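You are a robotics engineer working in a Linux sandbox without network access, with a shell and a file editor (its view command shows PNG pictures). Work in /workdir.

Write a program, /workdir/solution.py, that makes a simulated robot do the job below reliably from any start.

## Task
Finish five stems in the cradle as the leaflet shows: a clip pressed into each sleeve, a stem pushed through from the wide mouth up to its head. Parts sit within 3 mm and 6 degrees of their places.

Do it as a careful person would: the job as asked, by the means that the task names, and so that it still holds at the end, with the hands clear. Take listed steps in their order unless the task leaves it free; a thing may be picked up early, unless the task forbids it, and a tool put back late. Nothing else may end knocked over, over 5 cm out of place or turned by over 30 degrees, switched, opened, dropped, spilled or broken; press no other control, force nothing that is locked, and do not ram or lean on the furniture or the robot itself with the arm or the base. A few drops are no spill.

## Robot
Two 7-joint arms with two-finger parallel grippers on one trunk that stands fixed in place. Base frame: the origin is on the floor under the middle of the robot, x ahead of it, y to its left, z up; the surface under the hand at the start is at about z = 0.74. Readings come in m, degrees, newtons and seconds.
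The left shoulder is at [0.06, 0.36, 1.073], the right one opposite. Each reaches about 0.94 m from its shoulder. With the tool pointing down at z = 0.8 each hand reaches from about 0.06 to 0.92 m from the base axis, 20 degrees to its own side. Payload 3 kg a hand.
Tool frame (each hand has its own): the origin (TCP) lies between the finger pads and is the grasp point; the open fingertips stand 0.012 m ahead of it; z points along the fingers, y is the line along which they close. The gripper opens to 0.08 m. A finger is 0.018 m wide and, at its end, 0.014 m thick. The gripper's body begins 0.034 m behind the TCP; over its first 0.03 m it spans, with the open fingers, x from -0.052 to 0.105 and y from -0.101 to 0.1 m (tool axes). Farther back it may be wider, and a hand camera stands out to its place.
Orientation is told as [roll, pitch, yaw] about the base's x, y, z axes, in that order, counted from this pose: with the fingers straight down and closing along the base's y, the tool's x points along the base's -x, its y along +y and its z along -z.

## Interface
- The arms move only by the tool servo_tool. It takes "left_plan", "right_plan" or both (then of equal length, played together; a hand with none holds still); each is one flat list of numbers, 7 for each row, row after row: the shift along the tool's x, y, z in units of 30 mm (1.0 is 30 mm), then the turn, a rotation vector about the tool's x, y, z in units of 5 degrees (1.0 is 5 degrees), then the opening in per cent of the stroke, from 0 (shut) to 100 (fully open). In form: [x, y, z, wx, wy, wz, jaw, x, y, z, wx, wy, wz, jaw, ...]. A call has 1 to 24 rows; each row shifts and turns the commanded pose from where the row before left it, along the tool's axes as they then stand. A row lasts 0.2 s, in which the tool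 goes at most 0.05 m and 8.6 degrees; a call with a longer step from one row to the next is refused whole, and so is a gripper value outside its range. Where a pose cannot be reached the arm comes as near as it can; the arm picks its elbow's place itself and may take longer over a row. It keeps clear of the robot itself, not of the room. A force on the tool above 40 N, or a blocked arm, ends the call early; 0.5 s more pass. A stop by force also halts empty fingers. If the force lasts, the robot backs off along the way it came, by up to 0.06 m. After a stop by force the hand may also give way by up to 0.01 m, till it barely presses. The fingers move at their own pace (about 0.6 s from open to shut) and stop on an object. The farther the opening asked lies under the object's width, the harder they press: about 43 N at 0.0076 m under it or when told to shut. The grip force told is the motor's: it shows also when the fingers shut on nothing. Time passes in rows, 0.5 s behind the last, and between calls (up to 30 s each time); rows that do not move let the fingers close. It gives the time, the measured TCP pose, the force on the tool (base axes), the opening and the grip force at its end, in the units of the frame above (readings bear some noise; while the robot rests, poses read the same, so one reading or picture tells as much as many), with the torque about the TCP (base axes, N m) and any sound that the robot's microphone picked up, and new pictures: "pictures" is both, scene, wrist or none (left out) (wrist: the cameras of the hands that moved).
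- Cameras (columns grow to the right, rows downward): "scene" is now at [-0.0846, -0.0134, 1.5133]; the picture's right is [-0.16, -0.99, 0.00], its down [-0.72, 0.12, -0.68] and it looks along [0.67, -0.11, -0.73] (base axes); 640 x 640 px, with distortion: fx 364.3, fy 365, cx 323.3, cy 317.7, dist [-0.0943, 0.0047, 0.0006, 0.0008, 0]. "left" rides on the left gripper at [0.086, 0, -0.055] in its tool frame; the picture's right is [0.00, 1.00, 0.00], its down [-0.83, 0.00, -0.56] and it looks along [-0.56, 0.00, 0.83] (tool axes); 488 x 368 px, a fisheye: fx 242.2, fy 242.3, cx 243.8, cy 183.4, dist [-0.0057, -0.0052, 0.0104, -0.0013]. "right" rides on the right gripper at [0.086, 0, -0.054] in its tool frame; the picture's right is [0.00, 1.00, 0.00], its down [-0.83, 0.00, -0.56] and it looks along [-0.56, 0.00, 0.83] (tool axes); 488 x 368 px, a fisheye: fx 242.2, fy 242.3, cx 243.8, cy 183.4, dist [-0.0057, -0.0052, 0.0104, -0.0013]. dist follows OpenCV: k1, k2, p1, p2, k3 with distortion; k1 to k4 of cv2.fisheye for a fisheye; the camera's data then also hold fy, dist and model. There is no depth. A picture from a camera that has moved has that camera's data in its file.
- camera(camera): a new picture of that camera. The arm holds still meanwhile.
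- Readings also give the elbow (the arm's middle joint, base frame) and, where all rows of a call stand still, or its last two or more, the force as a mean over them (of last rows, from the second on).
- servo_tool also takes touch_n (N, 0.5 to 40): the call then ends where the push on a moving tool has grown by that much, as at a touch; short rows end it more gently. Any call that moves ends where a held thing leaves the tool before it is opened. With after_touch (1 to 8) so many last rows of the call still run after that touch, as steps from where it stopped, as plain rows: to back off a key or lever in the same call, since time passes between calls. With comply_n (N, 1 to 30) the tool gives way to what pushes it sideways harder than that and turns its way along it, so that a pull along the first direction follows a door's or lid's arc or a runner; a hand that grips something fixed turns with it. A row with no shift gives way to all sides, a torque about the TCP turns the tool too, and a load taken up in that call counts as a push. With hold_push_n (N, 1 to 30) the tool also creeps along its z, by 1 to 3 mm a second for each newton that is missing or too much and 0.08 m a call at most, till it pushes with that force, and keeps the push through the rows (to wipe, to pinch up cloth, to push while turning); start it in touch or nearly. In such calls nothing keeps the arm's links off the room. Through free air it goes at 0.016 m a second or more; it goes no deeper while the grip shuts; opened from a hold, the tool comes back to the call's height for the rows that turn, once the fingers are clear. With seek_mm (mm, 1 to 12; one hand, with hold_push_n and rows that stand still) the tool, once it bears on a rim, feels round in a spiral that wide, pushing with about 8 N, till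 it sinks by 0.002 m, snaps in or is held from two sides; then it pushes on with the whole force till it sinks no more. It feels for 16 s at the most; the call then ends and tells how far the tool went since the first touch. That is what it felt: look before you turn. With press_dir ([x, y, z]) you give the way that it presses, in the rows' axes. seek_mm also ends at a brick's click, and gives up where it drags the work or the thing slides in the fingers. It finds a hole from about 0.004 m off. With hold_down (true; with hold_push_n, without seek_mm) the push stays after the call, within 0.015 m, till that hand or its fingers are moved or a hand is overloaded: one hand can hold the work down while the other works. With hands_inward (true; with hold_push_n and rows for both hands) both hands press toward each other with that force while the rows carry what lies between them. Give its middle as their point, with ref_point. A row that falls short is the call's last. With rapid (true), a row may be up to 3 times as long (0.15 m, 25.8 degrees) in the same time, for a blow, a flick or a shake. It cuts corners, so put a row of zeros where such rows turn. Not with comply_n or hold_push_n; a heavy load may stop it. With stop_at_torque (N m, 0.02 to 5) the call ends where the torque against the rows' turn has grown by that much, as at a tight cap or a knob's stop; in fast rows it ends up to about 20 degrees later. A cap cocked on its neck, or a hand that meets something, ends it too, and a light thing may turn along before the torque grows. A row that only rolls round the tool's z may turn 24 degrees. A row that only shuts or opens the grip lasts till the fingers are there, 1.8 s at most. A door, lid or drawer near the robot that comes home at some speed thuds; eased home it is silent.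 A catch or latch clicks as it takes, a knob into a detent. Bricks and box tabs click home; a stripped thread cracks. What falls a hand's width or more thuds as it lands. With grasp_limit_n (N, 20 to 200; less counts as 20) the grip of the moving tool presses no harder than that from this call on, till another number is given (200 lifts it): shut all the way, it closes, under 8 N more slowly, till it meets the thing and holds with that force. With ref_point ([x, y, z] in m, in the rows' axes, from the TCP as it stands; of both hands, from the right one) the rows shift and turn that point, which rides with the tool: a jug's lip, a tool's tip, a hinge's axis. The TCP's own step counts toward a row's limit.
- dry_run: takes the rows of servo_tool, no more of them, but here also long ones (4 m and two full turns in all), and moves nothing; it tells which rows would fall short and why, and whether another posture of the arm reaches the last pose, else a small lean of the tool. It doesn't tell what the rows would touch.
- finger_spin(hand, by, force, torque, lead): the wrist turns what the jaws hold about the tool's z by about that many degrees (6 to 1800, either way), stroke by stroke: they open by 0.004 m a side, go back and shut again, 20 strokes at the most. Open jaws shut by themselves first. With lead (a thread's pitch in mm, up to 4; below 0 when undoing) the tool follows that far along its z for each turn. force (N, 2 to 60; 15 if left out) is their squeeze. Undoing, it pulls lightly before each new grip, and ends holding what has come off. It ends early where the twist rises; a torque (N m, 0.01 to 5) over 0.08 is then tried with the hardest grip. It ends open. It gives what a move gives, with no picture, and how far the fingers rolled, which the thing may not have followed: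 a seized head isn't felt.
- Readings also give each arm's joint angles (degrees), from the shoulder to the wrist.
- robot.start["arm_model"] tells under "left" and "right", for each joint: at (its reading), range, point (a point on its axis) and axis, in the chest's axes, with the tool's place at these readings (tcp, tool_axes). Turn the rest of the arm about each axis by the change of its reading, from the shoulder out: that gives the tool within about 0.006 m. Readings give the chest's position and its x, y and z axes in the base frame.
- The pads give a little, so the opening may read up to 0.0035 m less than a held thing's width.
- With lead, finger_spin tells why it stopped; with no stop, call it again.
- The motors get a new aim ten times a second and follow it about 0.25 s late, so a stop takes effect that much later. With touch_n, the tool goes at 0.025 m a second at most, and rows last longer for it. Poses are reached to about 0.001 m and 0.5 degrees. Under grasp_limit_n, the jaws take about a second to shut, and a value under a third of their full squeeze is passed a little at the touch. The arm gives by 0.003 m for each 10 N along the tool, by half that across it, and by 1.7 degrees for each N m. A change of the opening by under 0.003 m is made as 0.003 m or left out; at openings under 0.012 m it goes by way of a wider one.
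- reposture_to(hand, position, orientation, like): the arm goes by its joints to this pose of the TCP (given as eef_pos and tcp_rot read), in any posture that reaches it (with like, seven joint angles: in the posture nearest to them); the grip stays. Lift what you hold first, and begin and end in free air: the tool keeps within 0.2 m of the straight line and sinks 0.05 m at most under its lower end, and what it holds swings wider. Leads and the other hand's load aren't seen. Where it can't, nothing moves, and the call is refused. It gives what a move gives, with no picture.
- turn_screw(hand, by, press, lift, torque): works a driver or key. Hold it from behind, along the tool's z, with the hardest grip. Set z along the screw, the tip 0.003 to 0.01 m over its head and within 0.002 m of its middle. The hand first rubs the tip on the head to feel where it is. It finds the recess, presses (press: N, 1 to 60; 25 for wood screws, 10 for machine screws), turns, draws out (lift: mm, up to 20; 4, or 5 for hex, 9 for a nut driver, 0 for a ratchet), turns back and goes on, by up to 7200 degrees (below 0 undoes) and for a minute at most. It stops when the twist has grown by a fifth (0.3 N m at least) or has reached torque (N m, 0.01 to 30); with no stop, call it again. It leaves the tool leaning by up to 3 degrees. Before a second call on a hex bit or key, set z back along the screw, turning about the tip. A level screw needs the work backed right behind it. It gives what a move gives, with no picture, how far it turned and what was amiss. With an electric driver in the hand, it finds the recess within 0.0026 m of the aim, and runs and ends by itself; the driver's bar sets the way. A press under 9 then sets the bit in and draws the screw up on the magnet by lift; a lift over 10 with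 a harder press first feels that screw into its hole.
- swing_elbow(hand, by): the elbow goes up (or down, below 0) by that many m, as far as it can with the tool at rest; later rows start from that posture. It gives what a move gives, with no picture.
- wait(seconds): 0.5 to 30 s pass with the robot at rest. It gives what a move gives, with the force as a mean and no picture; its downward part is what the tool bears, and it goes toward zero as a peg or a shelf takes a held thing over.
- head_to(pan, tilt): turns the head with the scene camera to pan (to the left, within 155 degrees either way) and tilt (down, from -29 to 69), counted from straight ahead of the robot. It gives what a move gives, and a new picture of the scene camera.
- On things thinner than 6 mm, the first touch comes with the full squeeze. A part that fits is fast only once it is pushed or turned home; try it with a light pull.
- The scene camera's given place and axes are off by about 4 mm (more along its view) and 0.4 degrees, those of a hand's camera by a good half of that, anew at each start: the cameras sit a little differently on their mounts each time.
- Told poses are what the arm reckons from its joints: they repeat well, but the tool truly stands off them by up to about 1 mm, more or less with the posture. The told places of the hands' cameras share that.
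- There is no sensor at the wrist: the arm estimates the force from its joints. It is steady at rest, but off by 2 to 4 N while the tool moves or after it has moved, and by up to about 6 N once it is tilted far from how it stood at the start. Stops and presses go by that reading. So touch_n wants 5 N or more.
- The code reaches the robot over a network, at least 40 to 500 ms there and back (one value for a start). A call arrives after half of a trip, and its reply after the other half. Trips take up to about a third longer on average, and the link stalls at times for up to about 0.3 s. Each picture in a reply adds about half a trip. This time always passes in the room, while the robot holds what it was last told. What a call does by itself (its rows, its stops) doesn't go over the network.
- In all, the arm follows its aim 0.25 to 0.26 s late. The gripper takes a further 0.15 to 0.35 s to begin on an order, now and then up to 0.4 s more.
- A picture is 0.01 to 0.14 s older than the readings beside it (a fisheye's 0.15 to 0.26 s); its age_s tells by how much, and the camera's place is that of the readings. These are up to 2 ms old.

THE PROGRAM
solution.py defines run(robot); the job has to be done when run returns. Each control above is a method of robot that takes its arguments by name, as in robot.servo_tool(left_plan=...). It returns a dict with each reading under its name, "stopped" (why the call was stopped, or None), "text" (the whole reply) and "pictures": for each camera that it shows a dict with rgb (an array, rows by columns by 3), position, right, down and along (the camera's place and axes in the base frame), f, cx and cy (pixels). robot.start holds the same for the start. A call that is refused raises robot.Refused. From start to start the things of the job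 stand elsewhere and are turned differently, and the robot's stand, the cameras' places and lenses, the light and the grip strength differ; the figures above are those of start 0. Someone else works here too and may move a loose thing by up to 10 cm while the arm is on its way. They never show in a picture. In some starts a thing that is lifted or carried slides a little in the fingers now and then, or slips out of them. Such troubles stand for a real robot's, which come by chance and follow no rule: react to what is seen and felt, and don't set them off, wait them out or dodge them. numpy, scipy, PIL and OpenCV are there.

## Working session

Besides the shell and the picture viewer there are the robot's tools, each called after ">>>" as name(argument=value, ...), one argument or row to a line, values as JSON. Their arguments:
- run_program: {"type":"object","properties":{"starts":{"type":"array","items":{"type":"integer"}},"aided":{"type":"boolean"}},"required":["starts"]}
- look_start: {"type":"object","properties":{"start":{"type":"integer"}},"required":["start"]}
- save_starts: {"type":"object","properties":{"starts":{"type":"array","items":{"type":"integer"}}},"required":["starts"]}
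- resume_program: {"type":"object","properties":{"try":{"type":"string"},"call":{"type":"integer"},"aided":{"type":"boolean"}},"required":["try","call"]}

Start 0 reads:
t: 0.0
left_eef_pos: [0.6372, 0.1364, 1.0953]
left_tcp_rot: [0.0, 0.0, 0.1]
left_contact_force: [0.0, 0.0, 0.0]
left_ft_torque: [0.0, 0.0, 0.0]
left_finger_gap: 0.08
left_grip_force: 0.1
left_joint angles: [17.2, 11.5, 4.3, 100.0, -0.9, 68.5, 21.9]
left_elbow: [0.1949, 0.312, 1.3661]
right_eef_pos: [0.5781, -0.2466, 1.0342]
right_tcp_rot: [0.0, 0.0, 0.0]
right_contact_force: [0.0, 0.0, 0.0]
right_ft_torque: [0.0, 0.0, 0.0]
right_finger_gap: 0.08
right_grip_force: 0.0
right_joint angles: [7.9, -0.7, 4.4, 125.1, 0.1, 55.6, 12.3]
right_elbow: [0.137, -0.343, 1.39]
chest position: [-0.0002, -0.0001, 1.073]
chest axes: [[1.0, 0.0004, 0.0], [-0.0004, 1.0, 0.0], [0.0, 0.0, 1.0]]
head pan, tilt: [-9.5, 47.0]
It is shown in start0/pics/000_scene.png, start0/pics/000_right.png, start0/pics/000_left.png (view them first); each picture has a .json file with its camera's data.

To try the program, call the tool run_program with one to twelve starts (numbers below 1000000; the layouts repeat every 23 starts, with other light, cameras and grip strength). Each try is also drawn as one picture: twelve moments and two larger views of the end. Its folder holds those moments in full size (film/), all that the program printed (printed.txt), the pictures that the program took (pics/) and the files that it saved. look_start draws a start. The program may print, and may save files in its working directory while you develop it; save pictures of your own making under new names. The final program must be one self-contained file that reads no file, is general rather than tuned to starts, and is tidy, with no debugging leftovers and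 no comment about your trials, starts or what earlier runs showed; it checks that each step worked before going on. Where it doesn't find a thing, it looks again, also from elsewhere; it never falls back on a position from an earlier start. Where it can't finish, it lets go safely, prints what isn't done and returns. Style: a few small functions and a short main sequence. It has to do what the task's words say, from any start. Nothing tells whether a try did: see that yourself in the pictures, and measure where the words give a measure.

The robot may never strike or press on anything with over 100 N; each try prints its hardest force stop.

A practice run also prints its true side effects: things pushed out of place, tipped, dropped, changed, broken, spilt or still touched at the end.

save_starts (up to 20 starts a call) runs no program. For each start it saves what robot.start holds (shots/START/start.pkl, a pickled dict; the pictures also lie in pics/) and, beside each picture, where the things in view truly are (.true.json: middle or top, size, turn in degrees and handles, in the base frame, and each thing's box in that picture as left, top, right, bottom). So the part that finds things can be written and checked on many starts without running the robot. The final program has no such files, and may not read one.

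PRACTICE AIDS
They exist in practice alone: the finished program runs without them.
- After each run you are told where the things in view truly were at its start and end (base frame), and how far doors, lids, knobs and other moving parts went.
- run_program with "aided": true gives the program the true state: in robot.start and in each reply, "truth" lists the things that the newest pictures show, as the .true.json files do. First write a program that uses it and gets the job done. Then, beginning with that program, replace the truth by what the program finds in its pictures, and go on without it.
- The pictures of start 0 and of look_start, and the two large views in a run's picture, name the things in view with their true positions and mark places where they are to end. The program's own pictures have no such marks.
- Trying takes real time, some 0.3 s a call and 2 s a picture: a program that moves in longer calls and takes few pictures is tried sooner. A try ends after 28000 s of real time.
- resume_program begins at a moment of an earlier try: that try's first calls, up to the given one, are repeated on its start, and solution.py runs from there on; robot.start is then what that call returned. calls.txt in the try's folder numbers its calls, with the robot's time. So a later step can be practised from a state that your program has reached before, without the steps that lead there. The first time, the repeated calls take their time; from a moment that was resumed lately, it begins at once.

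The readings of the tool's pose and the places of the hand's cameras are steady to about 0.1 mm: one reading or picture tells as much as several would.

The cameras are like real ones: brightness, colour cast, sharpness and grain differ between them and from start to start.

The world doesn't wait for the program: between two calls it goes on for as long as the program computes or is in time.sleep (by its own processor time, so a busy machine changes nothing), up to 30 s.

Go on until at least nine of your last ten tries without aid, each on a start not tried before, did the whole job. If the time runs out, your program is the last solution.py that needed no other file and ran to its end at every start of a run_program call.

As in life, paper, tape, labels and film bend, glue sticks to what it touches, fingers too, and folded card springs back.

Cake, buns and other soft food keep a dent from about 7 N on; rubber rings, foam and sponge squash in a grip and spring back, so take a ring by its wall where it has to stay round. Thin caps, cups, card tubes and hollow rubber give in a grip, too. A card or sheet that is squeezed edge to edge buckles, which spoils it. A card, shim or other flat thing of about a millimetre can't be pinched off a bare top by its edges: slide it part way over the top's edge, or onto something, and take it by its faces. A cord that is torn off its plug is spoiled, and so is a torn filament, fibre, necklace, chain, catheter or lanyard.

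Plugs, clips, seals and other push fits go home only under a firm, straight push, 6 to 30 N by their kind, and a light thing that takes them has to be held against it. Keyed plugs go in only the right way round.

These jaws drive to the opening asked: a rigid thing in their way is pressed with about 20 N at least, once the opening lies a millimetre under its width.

```bash
cd /workdir; ls -laR . | head -50; cat start0/pics/*.json; nproc; free -g
```

```text
.:
total 16
drwxr-xr-x  4 agent agent 4096 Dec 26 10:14 .
drwxr-xr-x 22 root  root  4096 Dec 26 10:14 ..
drwxr-xr-x  2 agent agent 4096 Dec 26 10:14 pics
drwxr-xr-x  3 agent agent 4096 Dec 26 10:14 start0

./pics:
total 8
drwxr-xr-x 2 agent agent 4096 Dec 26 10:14 .
drwxr-xr-x 4 agent agent 4096 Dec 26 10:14 ..

./start0:
total 12
drwxr-xr-x 3 agent agent 4096 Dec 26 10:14 .
drwxr-xr-x 4 agent agent 4096 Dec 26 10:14 ..
drwxr-xr-x 2 agent agent 4096 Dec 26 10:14 pics

./start0/pics:
total 1200
drwxr-xr-x 2 agent agent   4096 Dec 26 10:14 .
drwxr-xr-x 3 agent agent   4096 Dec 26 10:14 ..
-rw-r--r-- 1 agent agent    268 Jan  1  1970 000_left.json
-rw-r--r-- 1 agent agent 303291 Jan  1  1970 000_left.png
-rw-r--r-- 1 agent agent    275 Jan  1  1970 000_right.json
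-rw-r--r-- 1 agent agent 271520 Jan  1  1970 000_right.png
-rw-r--r-- 1 agent agent    279 Jan  1  1970 000_scene.json
-rw-r--r-- 1 agent agent 625361 Jan  1  1970 000_scene.png
{"position": [0.5513, 0.1367, 1.1499], "right": [-0.0024, 1.0, -0.0], "down": [0.826, 0.002, 0.5637], "along": [0.5637, 0.0012, -0.826], "f": 242.2, "cx": 243.8, "cy": 183.4, "fy": 242.3, "dist": [-0.0057, -0.0052, 0.0104, -0.0013], "model": "fisheye", "age_s": 0.161}{"position": [0.4931, -0.2465, 1.0888], "right": [-0.0017, 1.0, -0.0006], "down": [0.8256, 0.0017, 0.5641], "along": [0.5641, 0.0005, -0.8256], "f": 242.2, "cx": 243.8, "cy": 183.4, "fy": 242.3, "dist": [-0.0057, -0.0052, 0.0104, -0.0013], "model": "fisheye", "age_s": 0.173}{"position": [-0.0846, -0.0134, 1.5133], "right": [-0.1646, -0.9864, 0.0], "down": [-0.7212, 0.1203, -0.6822], "along": [0.6729, -0.1123, -0.7312], "f": 364.3, "cx": 323.3, "cy": 317.7, "fy": 365.0, "dist": [-0.0943, 0.0047, 0.0006, 0.0008, 0], "model": "radial", "age_s": 0.045}2
               total        used        free      shared  buff/cache   available
Mem:               3           0           3           0           0           3
Swap:              0           0           0
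```

View /workdir/start0/pics/000_scene.png

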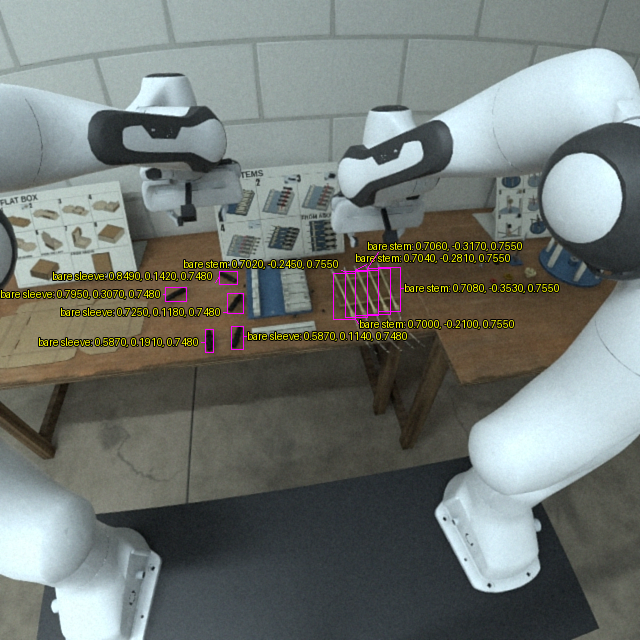

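View /workdir/start0/pics/000_right.png

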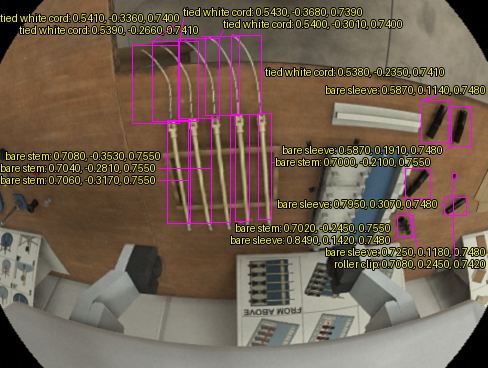

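View /workdir/start0/pics/000_left.png

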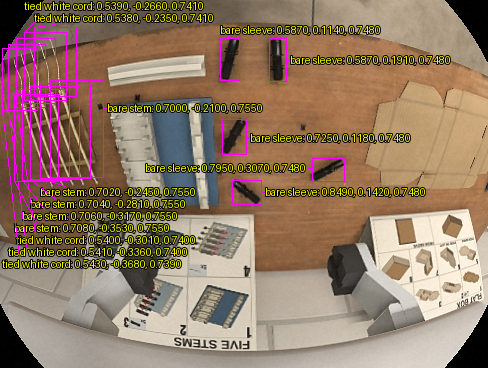

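>>> save_starts(
  starts=[0,1,2,3,4,5,6,7,8,9,10,11],
)

```text
shots/0: start.pkl, pics/000_scene.true.json, pics/000_right.true.json, pics/000_left.true.json
shots/1: start.pkl, pics/000_scene.true.json, pics/000_right.true.json, pics/000_left.true.json
shots/2: start.pkl, pics/000_scene.true.json, pics/000_right.true.json, pics/000_left.true.json
shots/3: start.pkl, pics/000_scene.true.json, pics/000_right.true.json, pics/000_left.true.json
shots/4: start.pkl, pics/000_scene.true.json, pics/000_right.true.json, pics/000_left.true.json
shots/5: start.pkl, pics/000_scene.true.json, pics/000_right.true.json, pics/000_left.true.json
shots/6: start.pkl, pics/000_scene.true.json, pics/000_right.true.json, pics/000_left.true.json
shots/7: start.pkl, pics/000_scene.true.json, pics/000_right.true.json, pics/000_left.true.json
shots/8: start.pkl, pics/000_scene.true.json, pics/000_right.true.json, pics/000_left.true.json
shots/9: start.pkl, pics/000_scene.true.json, pics/000_right.true.json, pics/000_left.true.json
shots/10: start.pkl, pics/000_scene.true.json, pics/000_right.true.json, pics/000_left.true.json
shots/11: start.pkl, pics/000_scene.true.json, pics/000_right.true.json, pics/000_left.true.json
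```

>>> look_start(
  start=1,
)

```text
t: 0.0
left_eef_pos: [0.6411, 0.2337, 1.0106]
left_tcp_rot: [0.0, -0.1, -0.1]
left_contact_force: [0.0, 0.0, 0.0]
left_ft_torque: [0.0, 0.0, 0.0]
left_finger_gap: 0.0799
left_grip_force: 0.1
left_joint angles: [7.1, 11.4, 5.4, 113.0, -1.3, 55.5, 13.1]
left_elbow: [0.2009, 0.3348, 1.366]
right_eef_pos: [0.6051, -0.2478, 1.0701]
right_tcp_rot: [0.0, 0.0, 0.1]
right_contact_force: [0.0, 0.0, 0.0]
right_ft_torque: [0.0, 0.0, 0.0]
right_finger_gap: 0.0799
right_grip_force: 0.0
right_joint angles: [6.8, 1.6, 4.8, 116.7, -0.2, 61.7, 11.7]
right_elbow: [0.1499, -0.342, 1.3871]
chest position: [0.0001, -0.0, 1.073]
chest axes: [[1.0, 0.0004, 0.0], [-0.0004, 1.0, 0.0], [0.0, 0.0, 1.0]]
head pan, tilt: [5.4, 41.9]
pictures: runs/002_start1/pics/000_scene.png, runs/002_start1/pics/000_right.png, runs/002_start1/pics/000_left.png
```

```bash
cd /workdir; ls -R shots/0 runs; for f in shots/0/pics/*.true.json; do echo $f; python3 -c "
import json,sys
d=json.load(open('$f'))
print(type(d))
for x in (d if isinstance(d,list) else d.items()): print(x)
"; done; python3 -c "
import pickle
d=pickle.load(open('shots/0/start.pkl','rb'))
for k,v in d.items():
    if k!='pictures': print(k, repr(v)[:3000])
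print({k:list(v.keys()) for k,v in d['pictures'].items()})
"
```

```text
runs:
002_start1

runs/002_start1:
pics

runs/002_start1/pics:
000_left.json
000_left.png
000_right.json
000_right.png
000_scene.json
000_scene.png

shots/0:
pics
start.pkl

shots/0/pics:
000_left.json
000_left.png
000_left.true.json
000_right.json
000_right.png
000_right.true.json
000_scene.json
000_scene.png
000_scene.true.json
shots/0/pics/000_left.true.json
<class 'dict'>
('time_s', 0.0)
('things', [{'name': 'bare sleeve', 'centre': [0.587, 0.191, 0.748], 'size': [0.068, 0.023, 0.017], 'yaw': 5.0, 'tilt': 0, 'foot_top_z': [0.74, 0.757], 'box': [269, 38, 286, 81]}, {'name': 'bare stem', 'centre': [0.7, -0.21, 0.755], 'size': [0.203, 0.012, 0.008], 'yaw': 6.0, 'tilt': 0, 'foot_top_z': [0.751, 0.759], 'box': [50, 80, 103, 177]}, {'name': 'bare sleeve', 'centre': [0.587, 0.114, 0.748], 'size': [0.068, 0.023, 0.017], 'yaw': 165.0, 'tilt': 0, 'foot_top_z': [0.74, 0.757], 'box': [220, 38, 239, 80]}, {'name': 'bare stem', 'centre': [0.702, -0.245, 0.755], 'size': [0.203, 0.012, 0.008], 'yaw': 4.0, 'tilt': 0, 'foot_top_z': [0.751, 0.759], 'box': [40, 83, 90, 178]}, {'name': 'bare sleeve', 'centre': [0.849, 0.142, 0.748], 'size': [0.068, 0.023, 0.017], 'yaw': -135.0, 'tilt': 0, 'foot_top_z': [0.74, 0.757], 'box': [232, 180, 261, 204]}, {'name': 'bare stem', 'centre': [0.704, -0.281, 0.755], 'size': [0.203, 0.012, 0.008], 'yaw': 3.0, 'tilt': 0, 'foot_top_z': [0.751, 0.759], 'box': [30, 86, 79, 179]}, {'name': 'bare sleeve', 'centre': [0.725, 0.118, 0.748], 'size': [0.068, 0.023, 0.017], 'yaw': -28.0, 'tilt': 0, 'foot_top_z': [0.74, 0.757], 'box': [222, 119, 246, 154]}, {'name': 'bare stem', 'centre': [0.706, -0.317, 0.755], 'size': [0.203, 0.012, 0.008], 'yaw': 2.0, 'tilt': 0, 'foot_top_z': [0.751, 0.759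], 'box': [22, 89, 69, 180]}, {'name': 'bare sleeve', 'centre': [0.795, 0.307, 0.748], 'size': [0.068, 0.023, 0.017], 'yaw': 124.0, 'tilt': 0, 'foot_top_z': [0.74, 0.757], 'box': [312, 158, 344, 181]}, {'name': 'bare stem', 'centre': [0.708, -0.353, 0.755], 'size': [0.203, 0.012, 0.008], 'yaw': 0.0, 'tilt': 0, 'foot_top_z': [0.751, 0.759], 'box': [14, 94, 58, 181]}, {'name': 'roller clip', 'centre': [0.708, 0.245, 0.742], 'size': [0.012, 0.008, 0.005], 'yaw': -179.0, 'tilt': 0, 'foot_top_z': [0.74, 0.745]}, {'name': 'tied white cord', 'centre': [0.538, -0.235, 0.741], 'corners': [[0.485, -0.261, 0.722], [0.485, -0.261, 0.722], [0.599, -0.221, 0.755], [0.599, -0.221, 0.755]], 'top_z': 0.755, 'box': [34, 27, 76, 96]}, {'name': 'tied white cord', 'centre': [0.539, -0.266, 0.741], 'corners': [[0.487, -0.295, 0.72], [0.487, -0.295, 0.72], [0.6, -0.253, 0.755], [0.6, -0.253, 0.755]], 'top_z': 0.755, 'box': [24, 32, 66, 100]}, {'name': 'tied white cord', 'centre': [0.54, -0.301, 0.74], 'corners': [[0.49, -0.333, 0.717], [0.49, -0.333, 0.717], [0.602, -0.287, 0.755], [0.602, -0.287, 0.755]], 'top_z': 0.755, 'box': [16, 38, 55, 103]}, {'name': 'tied white cord', 'centre': [0.541, -0.336, 0.74], 'corners': [[0.493, -0.371, 0.714], [0.493, -0.371, 0.714], [0.604, -0.321, 0.755], [0.604, -0.321, 0.755]], 'top_z': 0.755, 'box': [8, 44, 45, 107]}, {'name': 'tied white cord', 'centre': [0.543, -0.368, 0.739], 'corners': [[0.496, -0.405, 0.712], [0.496, -0.405, 0.712], [0.606, -0.353, 0.755], [0.606, -0.353, 0.755]], 'top_z': 0.755, 'box': [2, 48, 37, 110]}])
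shots/0/pics/000_right.true.json
<class 'dict'>
('time_s', 0.0)
('things', [{'name': 'bare sleeve', 'centre': [0.587, 0.191, 0.748], 'size': [0.068, 0.023, 0.017], 'yaw': 5.0, 'tilt': 0, 'foot_top_z': [0.74, 0.757], 'box': [449, 106, 471, 146]}, {'name': 'bare stem', 'centre': [0.7, -0.21, 0.755], 'size': [0.203, 0.012, 0.008], 'yaw': 6.0, 'tilt': 0, 'foot_top_z': [0.751, 0.759], 'box': [258, 113, 271, 219]}, {'name': 'bare sleeve', 'centre': [0.587, 0.114, 0.748], 'size': [0.068, 0.023, 0.017], 'yaw': 165.0, 'tilt': 0, 'foot_top_z': [0.74, 0.757], 'box': [421, 100, 451, 142]}, {'name': 'bare stem', 'centre': [0.702, -0.245, 0.755], 'size': [0.203, 0.012, 0.008], 'yaw': 4.0, 'tilt': 0, 'foot_top_z': [0.751, 0.759], 'box': [235, 114, 249, 221]}, {'name': 'bare sleeve', 'centre': [0.849, 0.142, 0.748], 'size': [0.068, 0.023, 0.017], 'yaw': -135.0, 'tilt': 0, 'foot_top_z': [0.74, 0.757], 'box': [397, 215, 413, 236]}, {'name': 'bare stem', 'centre': [0.704, -0.281, 0.755], 'size': [0.203, 0.012, 0.008], 'yaw': 3.0, 'tilt': 0, 'foot_top_z': [0.751, 0.759], 'box': [211, 115, 230, 222]}, {'name': 'bare sleeve', 'centre': [0.725, 0.118, 0.748], 'size': [0.068, 0.023, 0.017], 'yaw': -28.0, 'tilt': 0, 'foot_top_z': [0.74, 0.757], 'box': [405, 168, 430, 198]}, {'name': 'bare stem', 'centre': [0.706, -0.317, 0.755], 'size': [0.203, 0.012, 0.008], 'yaw': 2.0, 'tilt': 0, 'foot_top_z': [0.751, 0.759], 'box': [188, 118, 211, 223]}, {'name': 'bare sleeve', 'centre': [0.795, 0.307, 0.748], 'size': [0.068, 0.023, 0.017], 'yaw': 124.0, 'tilt': 0, 'foot_top_z': [0.74, 0.757], 'box': [444, 197, 466, 215]}, {'name': 'bare stem', 'centre': [0.708, -0.353, 0.755], 'size': [0.203, 0.012, 0.008], 'yaw': 0.0, 'tilt': 0, 'foot_top_z': [0.751, 0.759], 'box': [167, 120, 190, 223]}, {'name': 'roller clip',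 'centre': [0.708, 0.245, 0.742], 'size': [0.012, 0.008, 0.005], 'yaw': -179.0, 'tilt': 0, 'foot_top_z': [0.74, 0.745], 'box': [452, 173, 456, 179]}, {'name': 'tied white cord', 'centre': [0.538, -0.235, 0.741], 'corners': [[0.485, -0.261, 0.722], [0.485, -0.261, 0.722], [0.599, -0.221, 0.755], [0.599, -0.221, 0.755]], 'top_z': 0.755, 'box': [231, 35, 261, 114]}, {'name': 'tied white cord', 'centre': [0.539, -0.266, 0.741], 'corners': [[0.487, -0.295, 0.72], [0.487, -0.295, 0.72], [0.6, -0.253, 0.755], [0.6, -0.253, 0.755]], 'top_z': 0.755, 'box': [205, 36, 239, 115]}, {'name': 'tied white cord', 'centre': [0.54, -0.301, 0.74], 'corners': [[0.49, -0.333, 0.717], [0.49, -0.333, 0.717], [0.602, -0.287, 0.755], [0.602, -0.287, 0.755]], 'top_z': 0.755, 'box': [178, 38, 219, 118]}, {'name': 'tied white cord', 'centre': [0.541, -0.336, 0.74], 'corners': [[0.493, -0.371, 0.714], [0.493, -0.371, 0.714], [0.604, -0.321, 0.755], [0.604, -0.321, 0.755]], 'top_z': 0.755, 'box': [152, 41, 198, 121]}, {'name': 'tied white cord', 'centre': [0.543, -0.368, 0.739], 'corners': [[0.496, -0.405, 0.712], [0.496, -0.405, 0.712], [0.606, -0.353, 0.755], [0.606, -0.353, 0.755]], 'top_z': 0.755, 'box': [132, 45, 179, 123]}])
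shots/0/pics/000_scene.true.json
<class 'dict'>
('time_s', 0.0)
('things', [{'name': 'bare sleeve', 'centre': [0.587, 0.191, 0.748], 'size': [0.068, 0.023, 0.017], 'yaw': 5.0, 'tilt': 0, 'foot_top_z': [0.74, 0.757], 'box': [205, 329, 213, 352]}, {'name': 'bare stem', 'centre': [0.7, -0.21, 0.755], 'size': [0.203, 0.012, 0.008], 'yaw': 6.0, 'tilt': 0, 'foot_top_z': [0.751, 0.759], 'box': [333, 273, 355, 319]}, {'name': 'bare sleeve', 'centre': [0.587, 0.114, 0.748], 'size': [0.068, 0.023, 0.017], 'yaw': 165.0, 'tilt': 0, 'foot_top_z': [0.74, 0.757], 'box': [231, 326, 243, 349]}, {'name': 'bare stem', 'centre': [0.702, -0.245, 0.755], 'size': [0.203, 0.012, 0.008], 'yaw': 4.0, 'tilt': 0, 'foot_top_z': [0.751, 0.759], 'box': [345, 271, 367, 317]}, {'name': 'bare sleeve', 'centre': [0.849, 0.142, 0.748], 'size': [0.068, 0.023, 0.017], 'yaw': -135.0, 'tilt': 0, 'foot_top_z': [0.74, 0.757], 'box': [219, 271, 237, 284]}, {'name': 'bare stem', 'centre': [0.704, -0.281, 0.755], 'size': [0.203, 0.012, 0.008], 'yaw': 3.0, 'tilt': 0, 'foot_top_z': [0.751, 0.759], 'box': [355, 270, 378, 315]}, {'name': 'bare sleeve', 'centre': [0.725, 0.118, 0.748], 'size': [0.068, 0.023, 0.017], 'yaw': -28.0, 'tilt': 0, 'foot_top_z': [0.74, 0.757], 'box': [227, 293, 243, 313]}, {'name': 'bare stem', 'centre': [0.706, -0.317, 0.755], 'size': [0.203, 0.012, 0.008], 'yaw': 2.0, 'tilt': 0, 'foot_top_z': [0.751, 0.759], 'box': [367, 268, 390, 314]}, {'name': 'bare sleeve', 'centre': [0.795, 0.307, 0.748], 'size': [0.068, 0.023, 0.017], 'yaw': 124.0, 'tilt': 0, 'foot_top_z': [0.74, 0.757], 'box': [165, 287, 186, 301]}, {'name': 'bare stem', 'centre': [0.708, -0.353, 0.755], 'size': [0.203, 0.012, 0.008], 'yaw': 0.0, 'tilt': 0, 'foot_top_z': [0.751, 0.759], 'box': [378, 267, 400, 311]}, {'name': 'roller clip',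 'centre': [0.708, 0.245, 0.742], 'size': [0.012, 0.008, 0.005], 'yaw': -179.0, 'tilt': 0, 'foot_top_z': [0.74, 0.745]}, {'name': 'tied white cord', 'centre': [0.538, -0.235, 0.741], 'corners': [[0.485, -0.261, 0.722], [0.485, -0.261, 0.722], [0.599, -0.221, 0.755], [0.599, -0.221, 0.755]], 'top_z': 0.755}, {'name': 'tied white cord', 'centre': [0.539, -0.266, 0.741], 'corners': [[0.487, -0.295, 0.72], [0.487, -0.295, 0.72], [0.6, -0.253, 0.755], [0.6, -0.253, 0.755]], 'top_z': 0.755}, {'name': 'tied white cord', 'centre': [0.54, -0.301, 0.74], 'corners': [[0.49, -0.333, 0.717], [0.49, -0.333, 0.717], [0.602, -0.287, 0.755], [0.602, -0.287, 0.755]], 'top_z': 0.755}, {'name': 'tied white cord', 'centre': [0.541, -0.336, 0.74], 'corners': [[0.493, -0.371, 0.714], [0.493, -0.371, 0.714], [0.604, -0.321, 0.755], [0.604, -0.321, 0.755]], 'top_z': 0.755}, {'name': 'tied white cord', 'centre': [0.543, -0.368, 0.739], 'corners': [[0.496, -0.405, 0.712], [0.496, -0.405, 0.712], [0.606, -0.353, 0.755], [0.606, -0.353, 0.755]], 'top_z': 0.755}])
stopped None
text 't: 0.0\nleft_eef_pos: [0.6372, 0.1364, 1.0953]\nleft_tcp_rot: [0.0, 0.0, 0.1]\nleft_contact_force: [0.0, 0.0, 0.0]\nleft_ft_torque: [0.0, 0.0, 0.0]\nleft_finger_gap: 0.08\nleft_grip_force: 0.1\nleft_joint angles: [17.2, 11.5, 4.3, 100.0, -0.9, 68.5, 21.9]\nleft_elbow: [0.1949, 0.312, 1.3661]\nright_eef_pos: [0.5781, -0.2466, 1.0342]\nright_tcp_rot: [0.0, 0.0, 0.0]\nright_contact_force: [0.0, 0.0, 0.0]\nright_ft_torque: [0.0, 0.0, 0.0]\nright_finger_gap: 0.08\nright_grip_force: 0.0\nright_joint angles: [7.9, -0.7, 4.4, 125.1, 0.1, 55.6, 12.3]\nright_elbow: [0.137, -0.343, 1.39]\nchest position: [-0.0002, -0.0001, 1.073]\nchest axes: [[1.0, 0.0004, 0.0], [-0.0004, 1.0, 0.0], [0.0, 0.0, 1.0]]\nhead pan, tilt: [-9.5, 47.0]'
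t 0.0
left_eef_pos [0.6372, 0.1364, 1.0953]
left_tcp_rot [0.0, 0.0, 0.1]
left_contact_force [0.0, 0.0, 0.0]
left_ft_torque [0.0, 0.0, 0.0]
left_finger_gap 0.08
left_grip_force 0.1
left_joint angles [17.2, 11.5, 4.3, 100.0, -0.9, 68.5, 21.9]
left_elbow [0.1949, 0.312, 1.3661]
right_eef_pos [0.5781, -0.2466, 1.0342]
right_tcp_rot [0.0, 0.0, 0.0]
right_contact_force [0.0, 0.0, 0.0]
right_ft_torque [0.0, 0.0, 0.0]
right_finger_gap 0.08
right_grip_force 0.0
right_joint angles [7.9, -0.7, 4.4, 125.1, 0.1, 55.6, 12.3]
right_elbow [0.137, -0.343, 1.39]
chest position [-0.0002, -0.0001, 1.073]
chest axes [[1.0, 0.0004, 0.0], [-0.0004, 1.0, 0.0], [0.0, 0.0, 1.0]]
head pan, tilt [-9.5, 47.0]
arm_model {'left': {'at': [17.22, 11.51, 4.34, 100.0, -0.94, 68.52, 21.86], 'range': [[-164.0, 164.0], [-99.0, 99.0], [-164.0, 164.0], [6.0, 174.0], [-164.0, 164.0], [-33.0, 179.0], [-209.0, 119.0]], 'point': [[0.06, 0.36, 0.0], [0.06, 0.36, 0.0], [0.1202, 0.3413, 0.3096], [0.1954, 0.3115, 0.2932], [0.5556, 0.1687, 0.2294], [0.5556, 0.1687, 0.2294], [0.6374, 0.136, 0.1224]], 'axis': [[0.0, 0.0, -1.0], [0.296, 0.9552, 0.0], [-0.1906, 0.0591, -0.9799], [0.3661, 0.9305, -0.0151], [-0.8639, 0.3458, 0.3661], [0.3717, 0.9283, 0.0002], [-0.0002, -0.0002, 1.0]], 'slides': [False, False, False, False, False, False, False], 'tcp': [0.6374, 0.136, 0.0224], 'tool_axes': [[-1.0, -0.0007, -0.0002], [-0.0007, 1.0, 0.0002], [0.0002, 0.0002, -1.0]]}, 'right': {'at': [7.89, -0.69, 4.43, 125.06, 0.05, 55.6, 12.3], 'range': [[-164.0, 164.0], [-99.0, 99.0], [-164.0, 164.0], [6.0, 174.0], [-164.0, 164.0], [-33.0, 179.0], [-209.0, 119.0]], 'point': [[0.06, -0.36, 0.0], [0.06, -0.36, 0.0], [0.0562, -0.3605, 0.316], [0.1368, -0.3429, 0.317], [0.492, -0.2655, 0.1683], [0.492, -0.2655, 0.1683], [0.5781, -0.2468, 0.0613]],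 'axis': [[0.0, 0.0, 1.0], [-0.1373, 0.9905, 0.0], [-0.0119, -0.0016, 0.9999], [-0.2134, 0.977, -0.0009], [0.8065, 0.1756, -0.5646], [-0.2129, 0.9771, -0.0002], [0.0005, -0.0001, -1.0]], 'slides': [False, False, False, False, False, False, False], 'tcp': [0.5781, -0.2468, -0.0387], 'tool_axes': [[-1.0, 0.0003, -0.0005], [0.0002, 1.0, -0.0001], [0.0005, -0.0001, -1.0]]}}
{'scene': ['position', 'right', 'down', 'along', 'f', 'cx', 'cy', 'fy', 'dist', 'model', 'age_s', 'rgb'], 'right': ['position', 'right', 'down', 'along', 'f', 'cx', 'cy', 'fy', 'dist', 'model', 'age_s', 'rgb'], 'left': ['position', 'right', 'down', 'along', 'f', 'cx', 'cy', 'fy', 'dist', 'model', 'age_s', 'rgb']}
```

View /workdir/runs/002_start1/pics/000_scene.png

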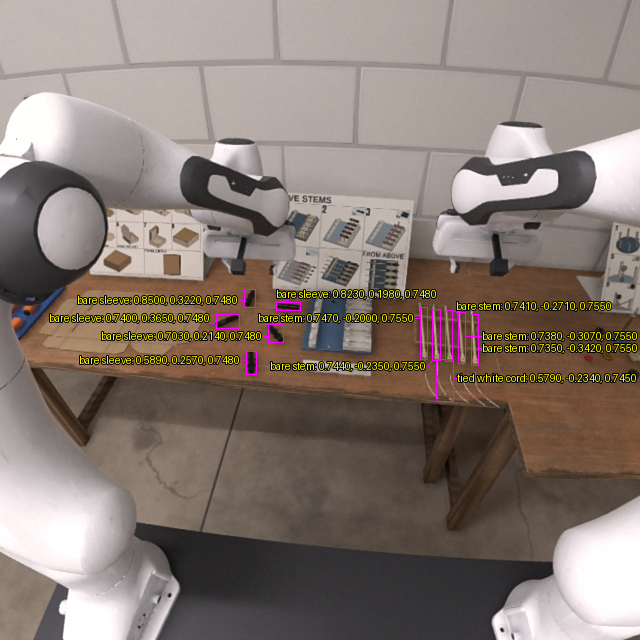

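```bash
cd /workdir; mkdir -p tmp; cat > up.py <<'EOF'
import sys, cv2
# usage: up.py in out scale [x0 y0 x1 y1] [rot]
im=cv2.imread(sys.argv[1]); s=float(sys.argv[3])
if len(sys.argv)>=8:
    x0,y0,x1,y1=map(int,sys.argv[4:8]); im=im[y0:y1,x0:x1]
if sys.argv[-1]=='rot': im=im[::-1,::-1]
cv2.imwrite(sys.argv[2],cv2.resize(im,None,fx=s,fy=s,interpolation=cv2.INTER_CUBIC))
EOF
python3 up.py shots/0/pics/000_left.png tmp/a.png 2.5 rot; python3 up.py shots/1/pics/000_scene.png tmp/b.png 4 200 180 500 420
for s in 0 1 2 3 4 5 6 7 8 9 10 11; do python3 -c "
import json
seen={}
for c in ['left','right','scene']:
    for t in json.load(open('shots/$s/pics/000_%s.true.json'%c))['things']:
        if 'cord' in t['name']: continue
        seen[(t['name'],tuple(t['centre']))]=t
print('start $s')
for k in sorted(seen): print('  ',k,seen[k].get('size'),seen[k].get('yaw'),seen[k].get('tilt'))
"; done | head -120
```

```text
start 0
   ('bare sleeve', (0.587, 0.114, 0.748)) [0.068, 0.023, 0.017] 165.0 0
   ('bare sleeve', (0.587, 0.191, 0.748)) [0.068, 0.023, 0.017] 5.0 0
   ('bare sleeve', (0.725, 0.118, 0.748)) [0.068, 0.023, 0.017] -28.0 0
   ('bare sleeve', (0.795, 0.307, 0.748)) [0.068, 0.023, 0.017] 124.0 0
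   ('bare sleeve', (0.849, 0.142, 0.748)) [0.068, 0.023, 0.017] -135.0 0
   ('bare stem', (0.7, -0.21, 0.755)) [0.203, 0.012, 0.008] 6.0 0
   ('bare stem', (0.702, -0.245, 0.755)) [0.203, 0.012, 0.008] 4.0 0
   ('bare stem', (0.704, -0.281, 0.755)) [0.203, 0.012, 0.008] 3.0 0
   ('bare stem', (0.706, -0.317, 0.755)) [0.203, 0.012, 0.008] 2.0 0
   ('bare stem', (0.708, -0.353, 0.755)) [0.203, 0.012, 0.008] 0.0 0
   ('roller clip', (0.708, 0.245, 0.742)) [0.012, 0.008, 0.005] -179.0 0
start 1
   ('bare sleeve', (0.589, 0.257, 0.748)) [0.068, 0.023, 0.017] -165.0 0
   ('bare sleeve', (0.703, 0.214, 0.748)) [0.068, 0.023, 0.017] -141.0 0
   ('bare sleeve', (0.74, 0.365, 0.748)) [0.068, 0.023, 0.017] -48.0 0
   ('bare sleeve', (0.823, 0.198, 0.748)) [0.068, 0.023, 0.017] -94.0 0
   ('bare sleeve', (0.85, 0.322, 0.748)) [0.068, 0.023, 0.017] -2.0 0
   ('bare stem', (0.735, -0.342, 0.755)) [0.203, 0.012, 0.008] -8.0 0
   ('bare stem', (0.738, -0.307, 0.755)) [0.203, 0.012, 0.008] -6.0 0
   ('bare stem', (0.741, -0.271, 0.755)) [0.203, 0.012, 0.008] -5.0 0
   ('bare stem', (0.744, -0.235, 0.755)) [0.203, 0.012, 0.008] -4.0 0
   ('bare stem', (0.747, -0.2, 0.755)) [0.203, 0.012, 0.008] -2.0 0
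   ('roller clip', (0.594, 0.156, 0.742)) [0.012, 0.008, 0.005] 160.0 0
   ('roller clip', (0.629, -0.125, 0.742)) [0.012, 0.008, 0.005] 143.0 0
start 2
   ('bare sleeve', (0.585, 0.289, 0.748)) [0.068, 0.023, 0.017] -20.0 0
   ('bare sleeve', (0.636, 0.45, 0.748)) [0.068, 0.023, 0.017] -141.0 0
   ('bare sleeve', (0.683, 0.376, 0.748)) [0.068, 0.023, 0.017] -169.0 0
   ('bare sleeve', (0.716, 0.28, 0.748)) [0.068, 0.023, 0.017] 165.0 0
   ('bare sleeve', (0.913, 0.423, 0.748)) [0.068, 0.023, 0.017] 54.0 0
   ('bare stem', (0.701, -0.081, 0.755)) [0.203, 0.012, 0.008] 19.0 0
   ('bare stem', (0.711, -0.115, 0.755)) [0.203, 0.012, 0.008] 17.0 0
   ('bare stem', (0.721, -0.149, 0.755)) [0.203, 0.012, 0.008] 16.0 0
   ('bare stem', (0.731, -0.184, 0.755)) [0.203, 0.012, 0.008] 15.0 0
   ('bare stem', (0.741, -0.218, 0.755)) [0.203, 0.012, 0.008] 13.0 0
   ('roller clip', (0.566, -0.016, 0.742)) [0.012, 0.008, 0.005] -7.0 0
   ('roller clip', (0.577, 0.017, 0.742)) [0.012, 0.008, 0.005] 49.0 0
start 3
   ('bare sleeve', (0.606, 0.259, 0.748)) [0.068, 0.023, 0.017] 20.0 0
   ('bare sleeve', (0.652, 0.321, 0.748)) [0.068, 0.023, 0.017] 165.0 0
   ('bare sleeve', (0.669, 0.428, 0.748)) [0.068, 0.023, 0.017] -99.0 0
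   ('bare sleeve', (0.741, 0.37, 0.748)) [0.068, 0.023, 0.017] -170.0 0
   ('bare sleeve', (0.79, 0.259, 0.748)) [0.068, 0.023, 0.017] 165.0 0
   ('bare stem', (0.712, -0.213, 0.755)) [0.203, 0.012, 0.008] -15.0 0
   ('bare stem', (0.719, -0.178, 0.755)) [0.203, 0.012, 0.008] -13.0 0
   ('bare stem', (0.726, -0.143, 0.755)) [0.203, 0.012, 0.008] -12.0 0
   ('bare stem', (0.733, -0.108, 0.755)) [0.203, 0.012, 0.008] -11.0 0
   ('bare stem', (0.741, -0.073, 0.755)) [0.203, 0.012, 0.008] -9.0 0
   ('clip bar', (0.597, 0.083, 0.746)) [0.18, 0.036, 0.012] -90.0 0
start 4
   ('bare sleeve', (0.549, -0.072, 0.748)) [0.068, 0.023, 0.017] 87.0 0
   ('bare sleeve', (0.612, 0.29, 0.748)) [0.068, 0.023, 0.017] 143.0 0
   ('bare sleeve', (0.617, 0.191, 0.748)) [0.068, 0.023, 0.017] -8.0 0
   ('bare sleeve', (0.845, 0.253, 0.748)) [0.068, 0.023, 0.017] -103.0 0
   ('bare sleeve', (0.858, 0.134, 0.748)) [0.068, 0.023, 0.017] 154.0 0
   ('bare stem', (0.772, -0.304, 0.755)) [0.203, 0.012, 0.008] -12.0 0
   ('bare stem', (0.777, -0.268, 0.755)) [0.203, 0.012, 0.008] -10.0 0
   ('bare stem', (0.783, -0.233, 0.755)) [0.203, 0.012, 0.008] -9.0 0
   ('bare stem', (0.788, -0.197, 0.755)) [0.203, 0.012, 0.008] -8.0 0
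   ('bare stem', (0.794, -0.162, 0.755)) [0.203, 0.012, 0.008] -6.0 0
   ('roller clip', (0.592, 0.115, 0.742)) [0.012, 0.008, 0.005] -10.0 0
   ('roller clip', (0.644, -0.145, 0.744)) [0.012, 0.008, 0.005] 70.0 14
   ('roller clip', (0.662, -0.006, 0.75)) [0.012, 0.008, 0.005] -22.0 0
start 5
   ('bare sleeve', (0.583, 0.27, 0.748)) [0.068, 0.023, 0.017] -74.0 0
   ('bare sleeve', (0.703, 0.283, 0.748)) [0.068, 0.023, 0.017] 90.0 0
   ('bare sleeve', (0.719, 0.22, 0.748)) [0.068, 0.023, 0.017] -178.0 0
   ('bare sleeve', (0.783, 0.323, 0.748)) [0.068, 0.023, 0.017] 39.0 0
   ('bare sleeve', (0.874, 0.272, 0.748)) [0.068, 0.023, 0.017] -33.0 0
   ('bare stem', (0.665, -0.3, 0.755)) [0.203, 0.012, 0.008] -4.0 0
   ('bare stem', (0.665, -0.265, 0.755)) [0.203, 0.012, 0.008] -2.0 0
   ('bare stem', (0.665, -0.229, 0.755)) [0.203, 0.012, 0.008] -1.0 0
   ('bare stem', (0.666, -0.193, 0.755)) [0.203, 0.012, 0.008] 0.0 0
   ('bare stem', (0.666, -0.157, 0.755)) [0.203, 0.012, 0.008] 2.0 0
   ('roller clip', (0.629, 0.289, 0.742)) [0.012, 0.008, 0.005] 110.0 0
   ('roller clip', (0.644, 0.205, 0.742)) [0.012, 0.008, 0.005] -33.0 0
   ('roller clip', (0.658, 0.263, 0.742)) [0.012, 0.008, 0.005] 169.0 0
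   ('stem rest', (0.679, -0.229, 0.746)) [0.19, 0.12, 0.012] -91.0 0
start 6
   ('bare sleeve', (0.635, -0.067, 0.748)) [0.068, 0.023, 0.017] 175.0 0
   ('bare sleeve', (0.67, 0.366, 0.748)) [0.068, 0.023, 0.017] 70.0 0
   ('bare sleeve', (0.741, 0.288, 0.748)) [0.068, 0.023, 0.017] 89.0 0
   ('bare sleeve', (0.794, 0.435, 0.748)) [0.068, 0.023, 0.017] -58.0 0
   ('bare sleeve', (0.804, 0.25, 0.748)) [0.068, 0.023, 0.017] -68.0 0
   ('bare stem', (0.754, -0.134, 0.755)) [0.203, 0.012, 0.008] 11.0 0
   ('bare stem', (0.759, -0.17, 0.755)) [0.203, 0.012, 0.008] 9.0 0
   ('bare stem', (0.764, -0.205, 0.755)) [0.203, 0.012, 0.008] 8.0 0
   ('bare stem', (0.769, -0.241, 0.755)) [0.203, 0.012, 0.008] 7.0 0
   ('bare stem', (0.774, -0.276, 0.755)) [0.203, 0.012, 0.008] 5.0 0
   ('roller clip', (0.57, 0.223, 0.742)) [0.012, 0.008, 0.005] -121.0 0
   ('roller clip', (0.644, 0.291, 0.742)) [0.012, 0.008, 0.005] -80.0 0
   ('roller clip', (0.657, 0.086, 0.75)) [0.012, 0.008, 0.005] -87.0 0
start 7
   ('bare sleeve', (0.587, 0.194, 0.748)) [0.068, 0.023, 0.017] -115.0 0
   ('bare sleeve', (0.667, 0.361, 0.748)) [0.068, 0.023, 0.017] -167.0 0
   ('bare sleeve', (0.69, 0.248, 0.748)) [0.068, 0.023, 0.017] -95.0 0
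   ('bare sleeve', (0.757, 0.347, 0.748)) [0.068, 0.023, 0.017] -43.0 0
   ('bare sleeve', (0.811, 0.246, 0.748)) [0.068, 0.023, 0.017] 70.0 0
   ('bare stem', (0.724, -0.257, 0.755)) [0.203, 0.012, 0.008] -11.0 0
   ('bare stem', (0.729, -0.222, 0.755)) [0.203, 0.012, 0.008] -9.0 0
   ('bare stem', (0.735, -0.187, 0.755)) [0.203, 0.012, 0.008] -8.0 0
   ('bare stem', (0.74, -0.151, 0.755)) [0.203, 0.012, 0.008] -7.0 0
   ('bare stem', (0.745, -0.116, 0.755)) [0.203, 0.012, 0.008] -5.0 0
   ('roller clip', (0.555, 0.07, 0.742)) [0.012, 0.008, 0.005] 71.0 0
   ('roller clip', (0.646, 0.04, 0.742)) [0.012, 0.008, 0.005] -132.0 0
   ('roller clip', (0.675, 0.186, 0.742)) [0.012, 0.008, 0.005] -69.0 0
   ('roller clip', (0.764, 0.234, 0.742)) [0.012, 0.008, 0.005] -169.0 0
start 8
   ('bare sleeve', (0.606, 0.125, 0.748)) [0.068, 0.023, 0.017] -49.0 0
   ('bare sleeve', (0.685, 0.191, 0.748)) [0.068, 0.023, 0.017] 92.0 0
   ('bare sleeve', (0.742, 0.187, 0.748)) [0.068, 0.023, 0.017] -119.0 0
   ('bare sleeve', (0.764, 0.306, 0.748)) [0.068, 0.023, 0.017] 101.0 0
   ('bare sleeve', (0.816, 0.138, 0.748)) [0.068, 0.023, 0.017] -48.0 0
   ('bare stem', (0.775, -0.378, 0.755)) [0.203, 0.012, 0.008] -21.0 0
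   ('bare stem', (0.786, -0.344, 0.755)) [0.203, 0.012, 0.008] -19.0 0
   ('bare stem', (0.797, -0.31, 0.755)) [0.203, 0.012, 0.008] -18.0 0
   ('bare stem', (0.808, -0.276, 0.755)) [0.203, 0.012, 0.008] -17.0 0
   ('bare stem', (0.82, -0.242, 0.755)) [0.203, 0.012, 0.008] -15.0 0
   ('clip bar', (0.597, -0.017, 0.746)) [0.18, 0.036, 0.012] -90.0 0Exception ignored on flushing sys.stdout:
BrokenPipeError: [Errno 32] Broken pipe
Exception ignored on flushing sys.stdout:
BrokenPipeError: [Errno 32] Broken pipe
Exception ignored on flushing sys.stdout:
BrokenPipeError: [Errno 32] Broken pipe
```

View /workdir/tmp/a.png

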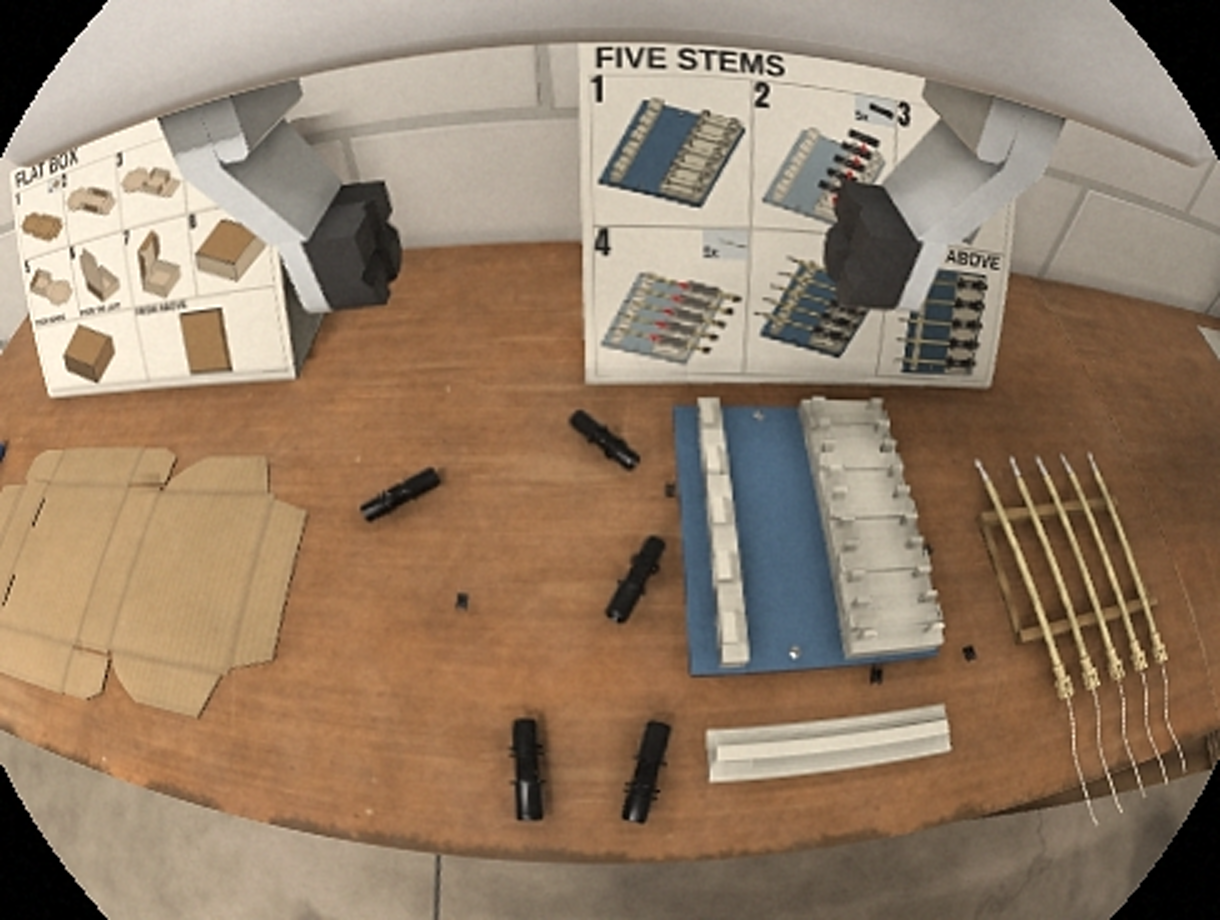

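View /workdir/tmp/b.png

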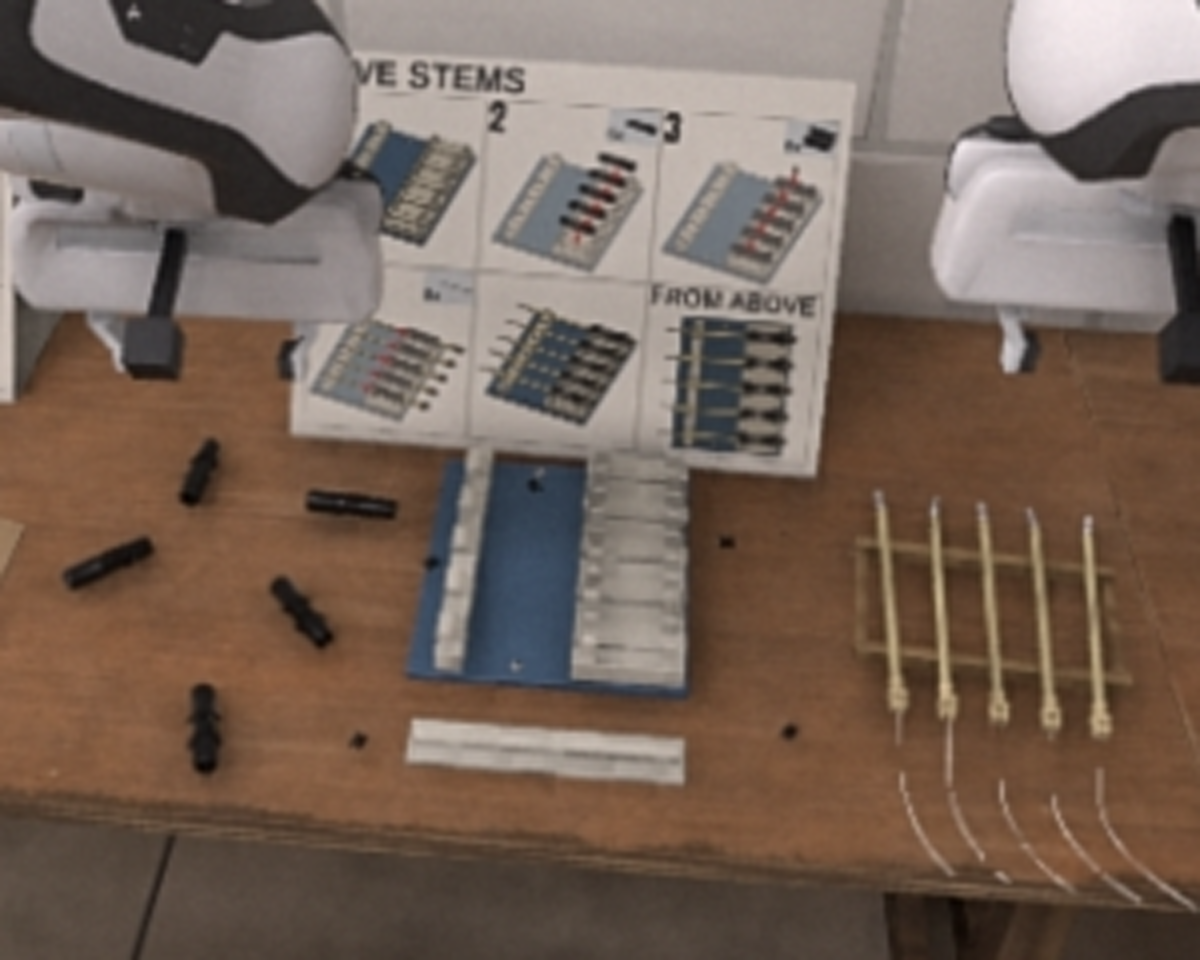

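>>> save_starts(
  starts=[12,13,14,15,16,17,18,19,20,21,22],
)

```text
shots/12: start.pkl, pics/000_scene.true.json, pics/000_right.true.json, pics/000_left.true.json
shots/13: start.pkl, pics/000_scene.true.json, pics/000_right.true.json, pics/000_left.true.json
shots/14: start.pkl, pics/000_scene.true.json, pics/000_right.true.json, pics/000_left.true.json
shots/15: start.pkl, pics/000_scene.true.json, pics/000_right.true.json, pics/000_left.true.json
shots/16: start.pkl, pics/000_scene.true.json, pics/000_right.true.json, pics/000_left.true.json
shots/17: start.pkl, pics/000_scene.true.json, pics/000_right.true.json, pics/000_left.true.json
shots/18: start.pkl, pics/000_scene.true.json, pics/000_right.true.json, pics/000_left.true.json
shots/19: start.pkl, pics/000_scene.true.json, pics/000_right.true.json, pics/000_left.true.json
shots/20: start.pkl, pics/000_scene.true.json, pics/000_right.true.json, pics/000_left.true.json
shots/21: start.pkl, pics/000_scene.true.json, pics/000_right.true.json, pics/000_left.true.json
shots/22: start.pkl, pics/000_scene.true.json, pics/000_right.true.json, pics/000_left.true.json
```

```bash
cd /workdir; cat > geo.py <<'EOF'
import numpy as np, cv2, pickle, json
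def project(cam, P):
    P=np.asarray(P,float); d=P-np.asarray(cam['position'])
    x=d@np.asarray(cam['right']); y=d@np.asarray(cam['down']); z=d@np.asarray(cam['along'])
    k=cam['dist']
    if cam['model']=='fisheye':
        r=np.hypot(x,y)+1e-12; th=np.arctan2(r,z); t2=th*th
        s=th*(1+t2*(k[0]+t2*(k[1]+t2*(k[2]+t2*k[3]))))/r
        u,v=x*s,y*s
    else:
        a,b=x/z,y/z; r2=a*a+b*b; s=1+r2*(k[0]+r2*(k[1]+r2*k[4]))
        u=a*s+2*k[2]*a*b+k[3]*(r2+2*a*a); v=b*s+k[2]*(r2+2*b*b)+2*k[3]*a*b
    return np.stack([cam['f']*u+cam['cx'],cam['fy']*v+cam['cy']],-1)
def ortho(cam,x0,x1,y0,y1,z,res):
    xs=np.arange(x1,x0,-res); ys=np.arange(y1,y0,-res)
    X,Y=np.meshgrid(xs,ys,indexing='ij')
    uv=project(cam,np.stack([X,Y,np.full_like(X,z)],-1)).astype(np.float32)
    return cv2.remap(cam['rgb'],uv[...,0],uv[...,1],cv2.INTER_CUBIC)
def load(path):
    c=json.load(open(path.replace('.png','.json'))); c['rgb']=cv2.imread(path)[...,::-1].copy(); return c
EOF
sleep 20; python3 -c "
from geo import *
ims=[]
for s in range(23):
    try: d=pickle.load(open(f'shots/{s}/start.pkl','rb'))
    except Exception as e: print(s,e); continue
    o=ortho(d['pictures']['scene'],0.45,1.05,-0.5,0.6,0.745,0.0022)
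    o=np.ascontiguousarray(o[...,::-1]); cv2.putText(o,str(s),(5,25),0,0.8,(0,255,255),2); ims.append(o)
while len(ims)%12: ims.append(ims[0]*0)
for k in range(len(ims)//12):
    cv2.imwrite(f'tmp/all{k}.png',np.vstack([np.hstack(ims[k*12+i*3:k*12+i*3+3]) for i in range(4)]))
"
```

```text
(no output)
```

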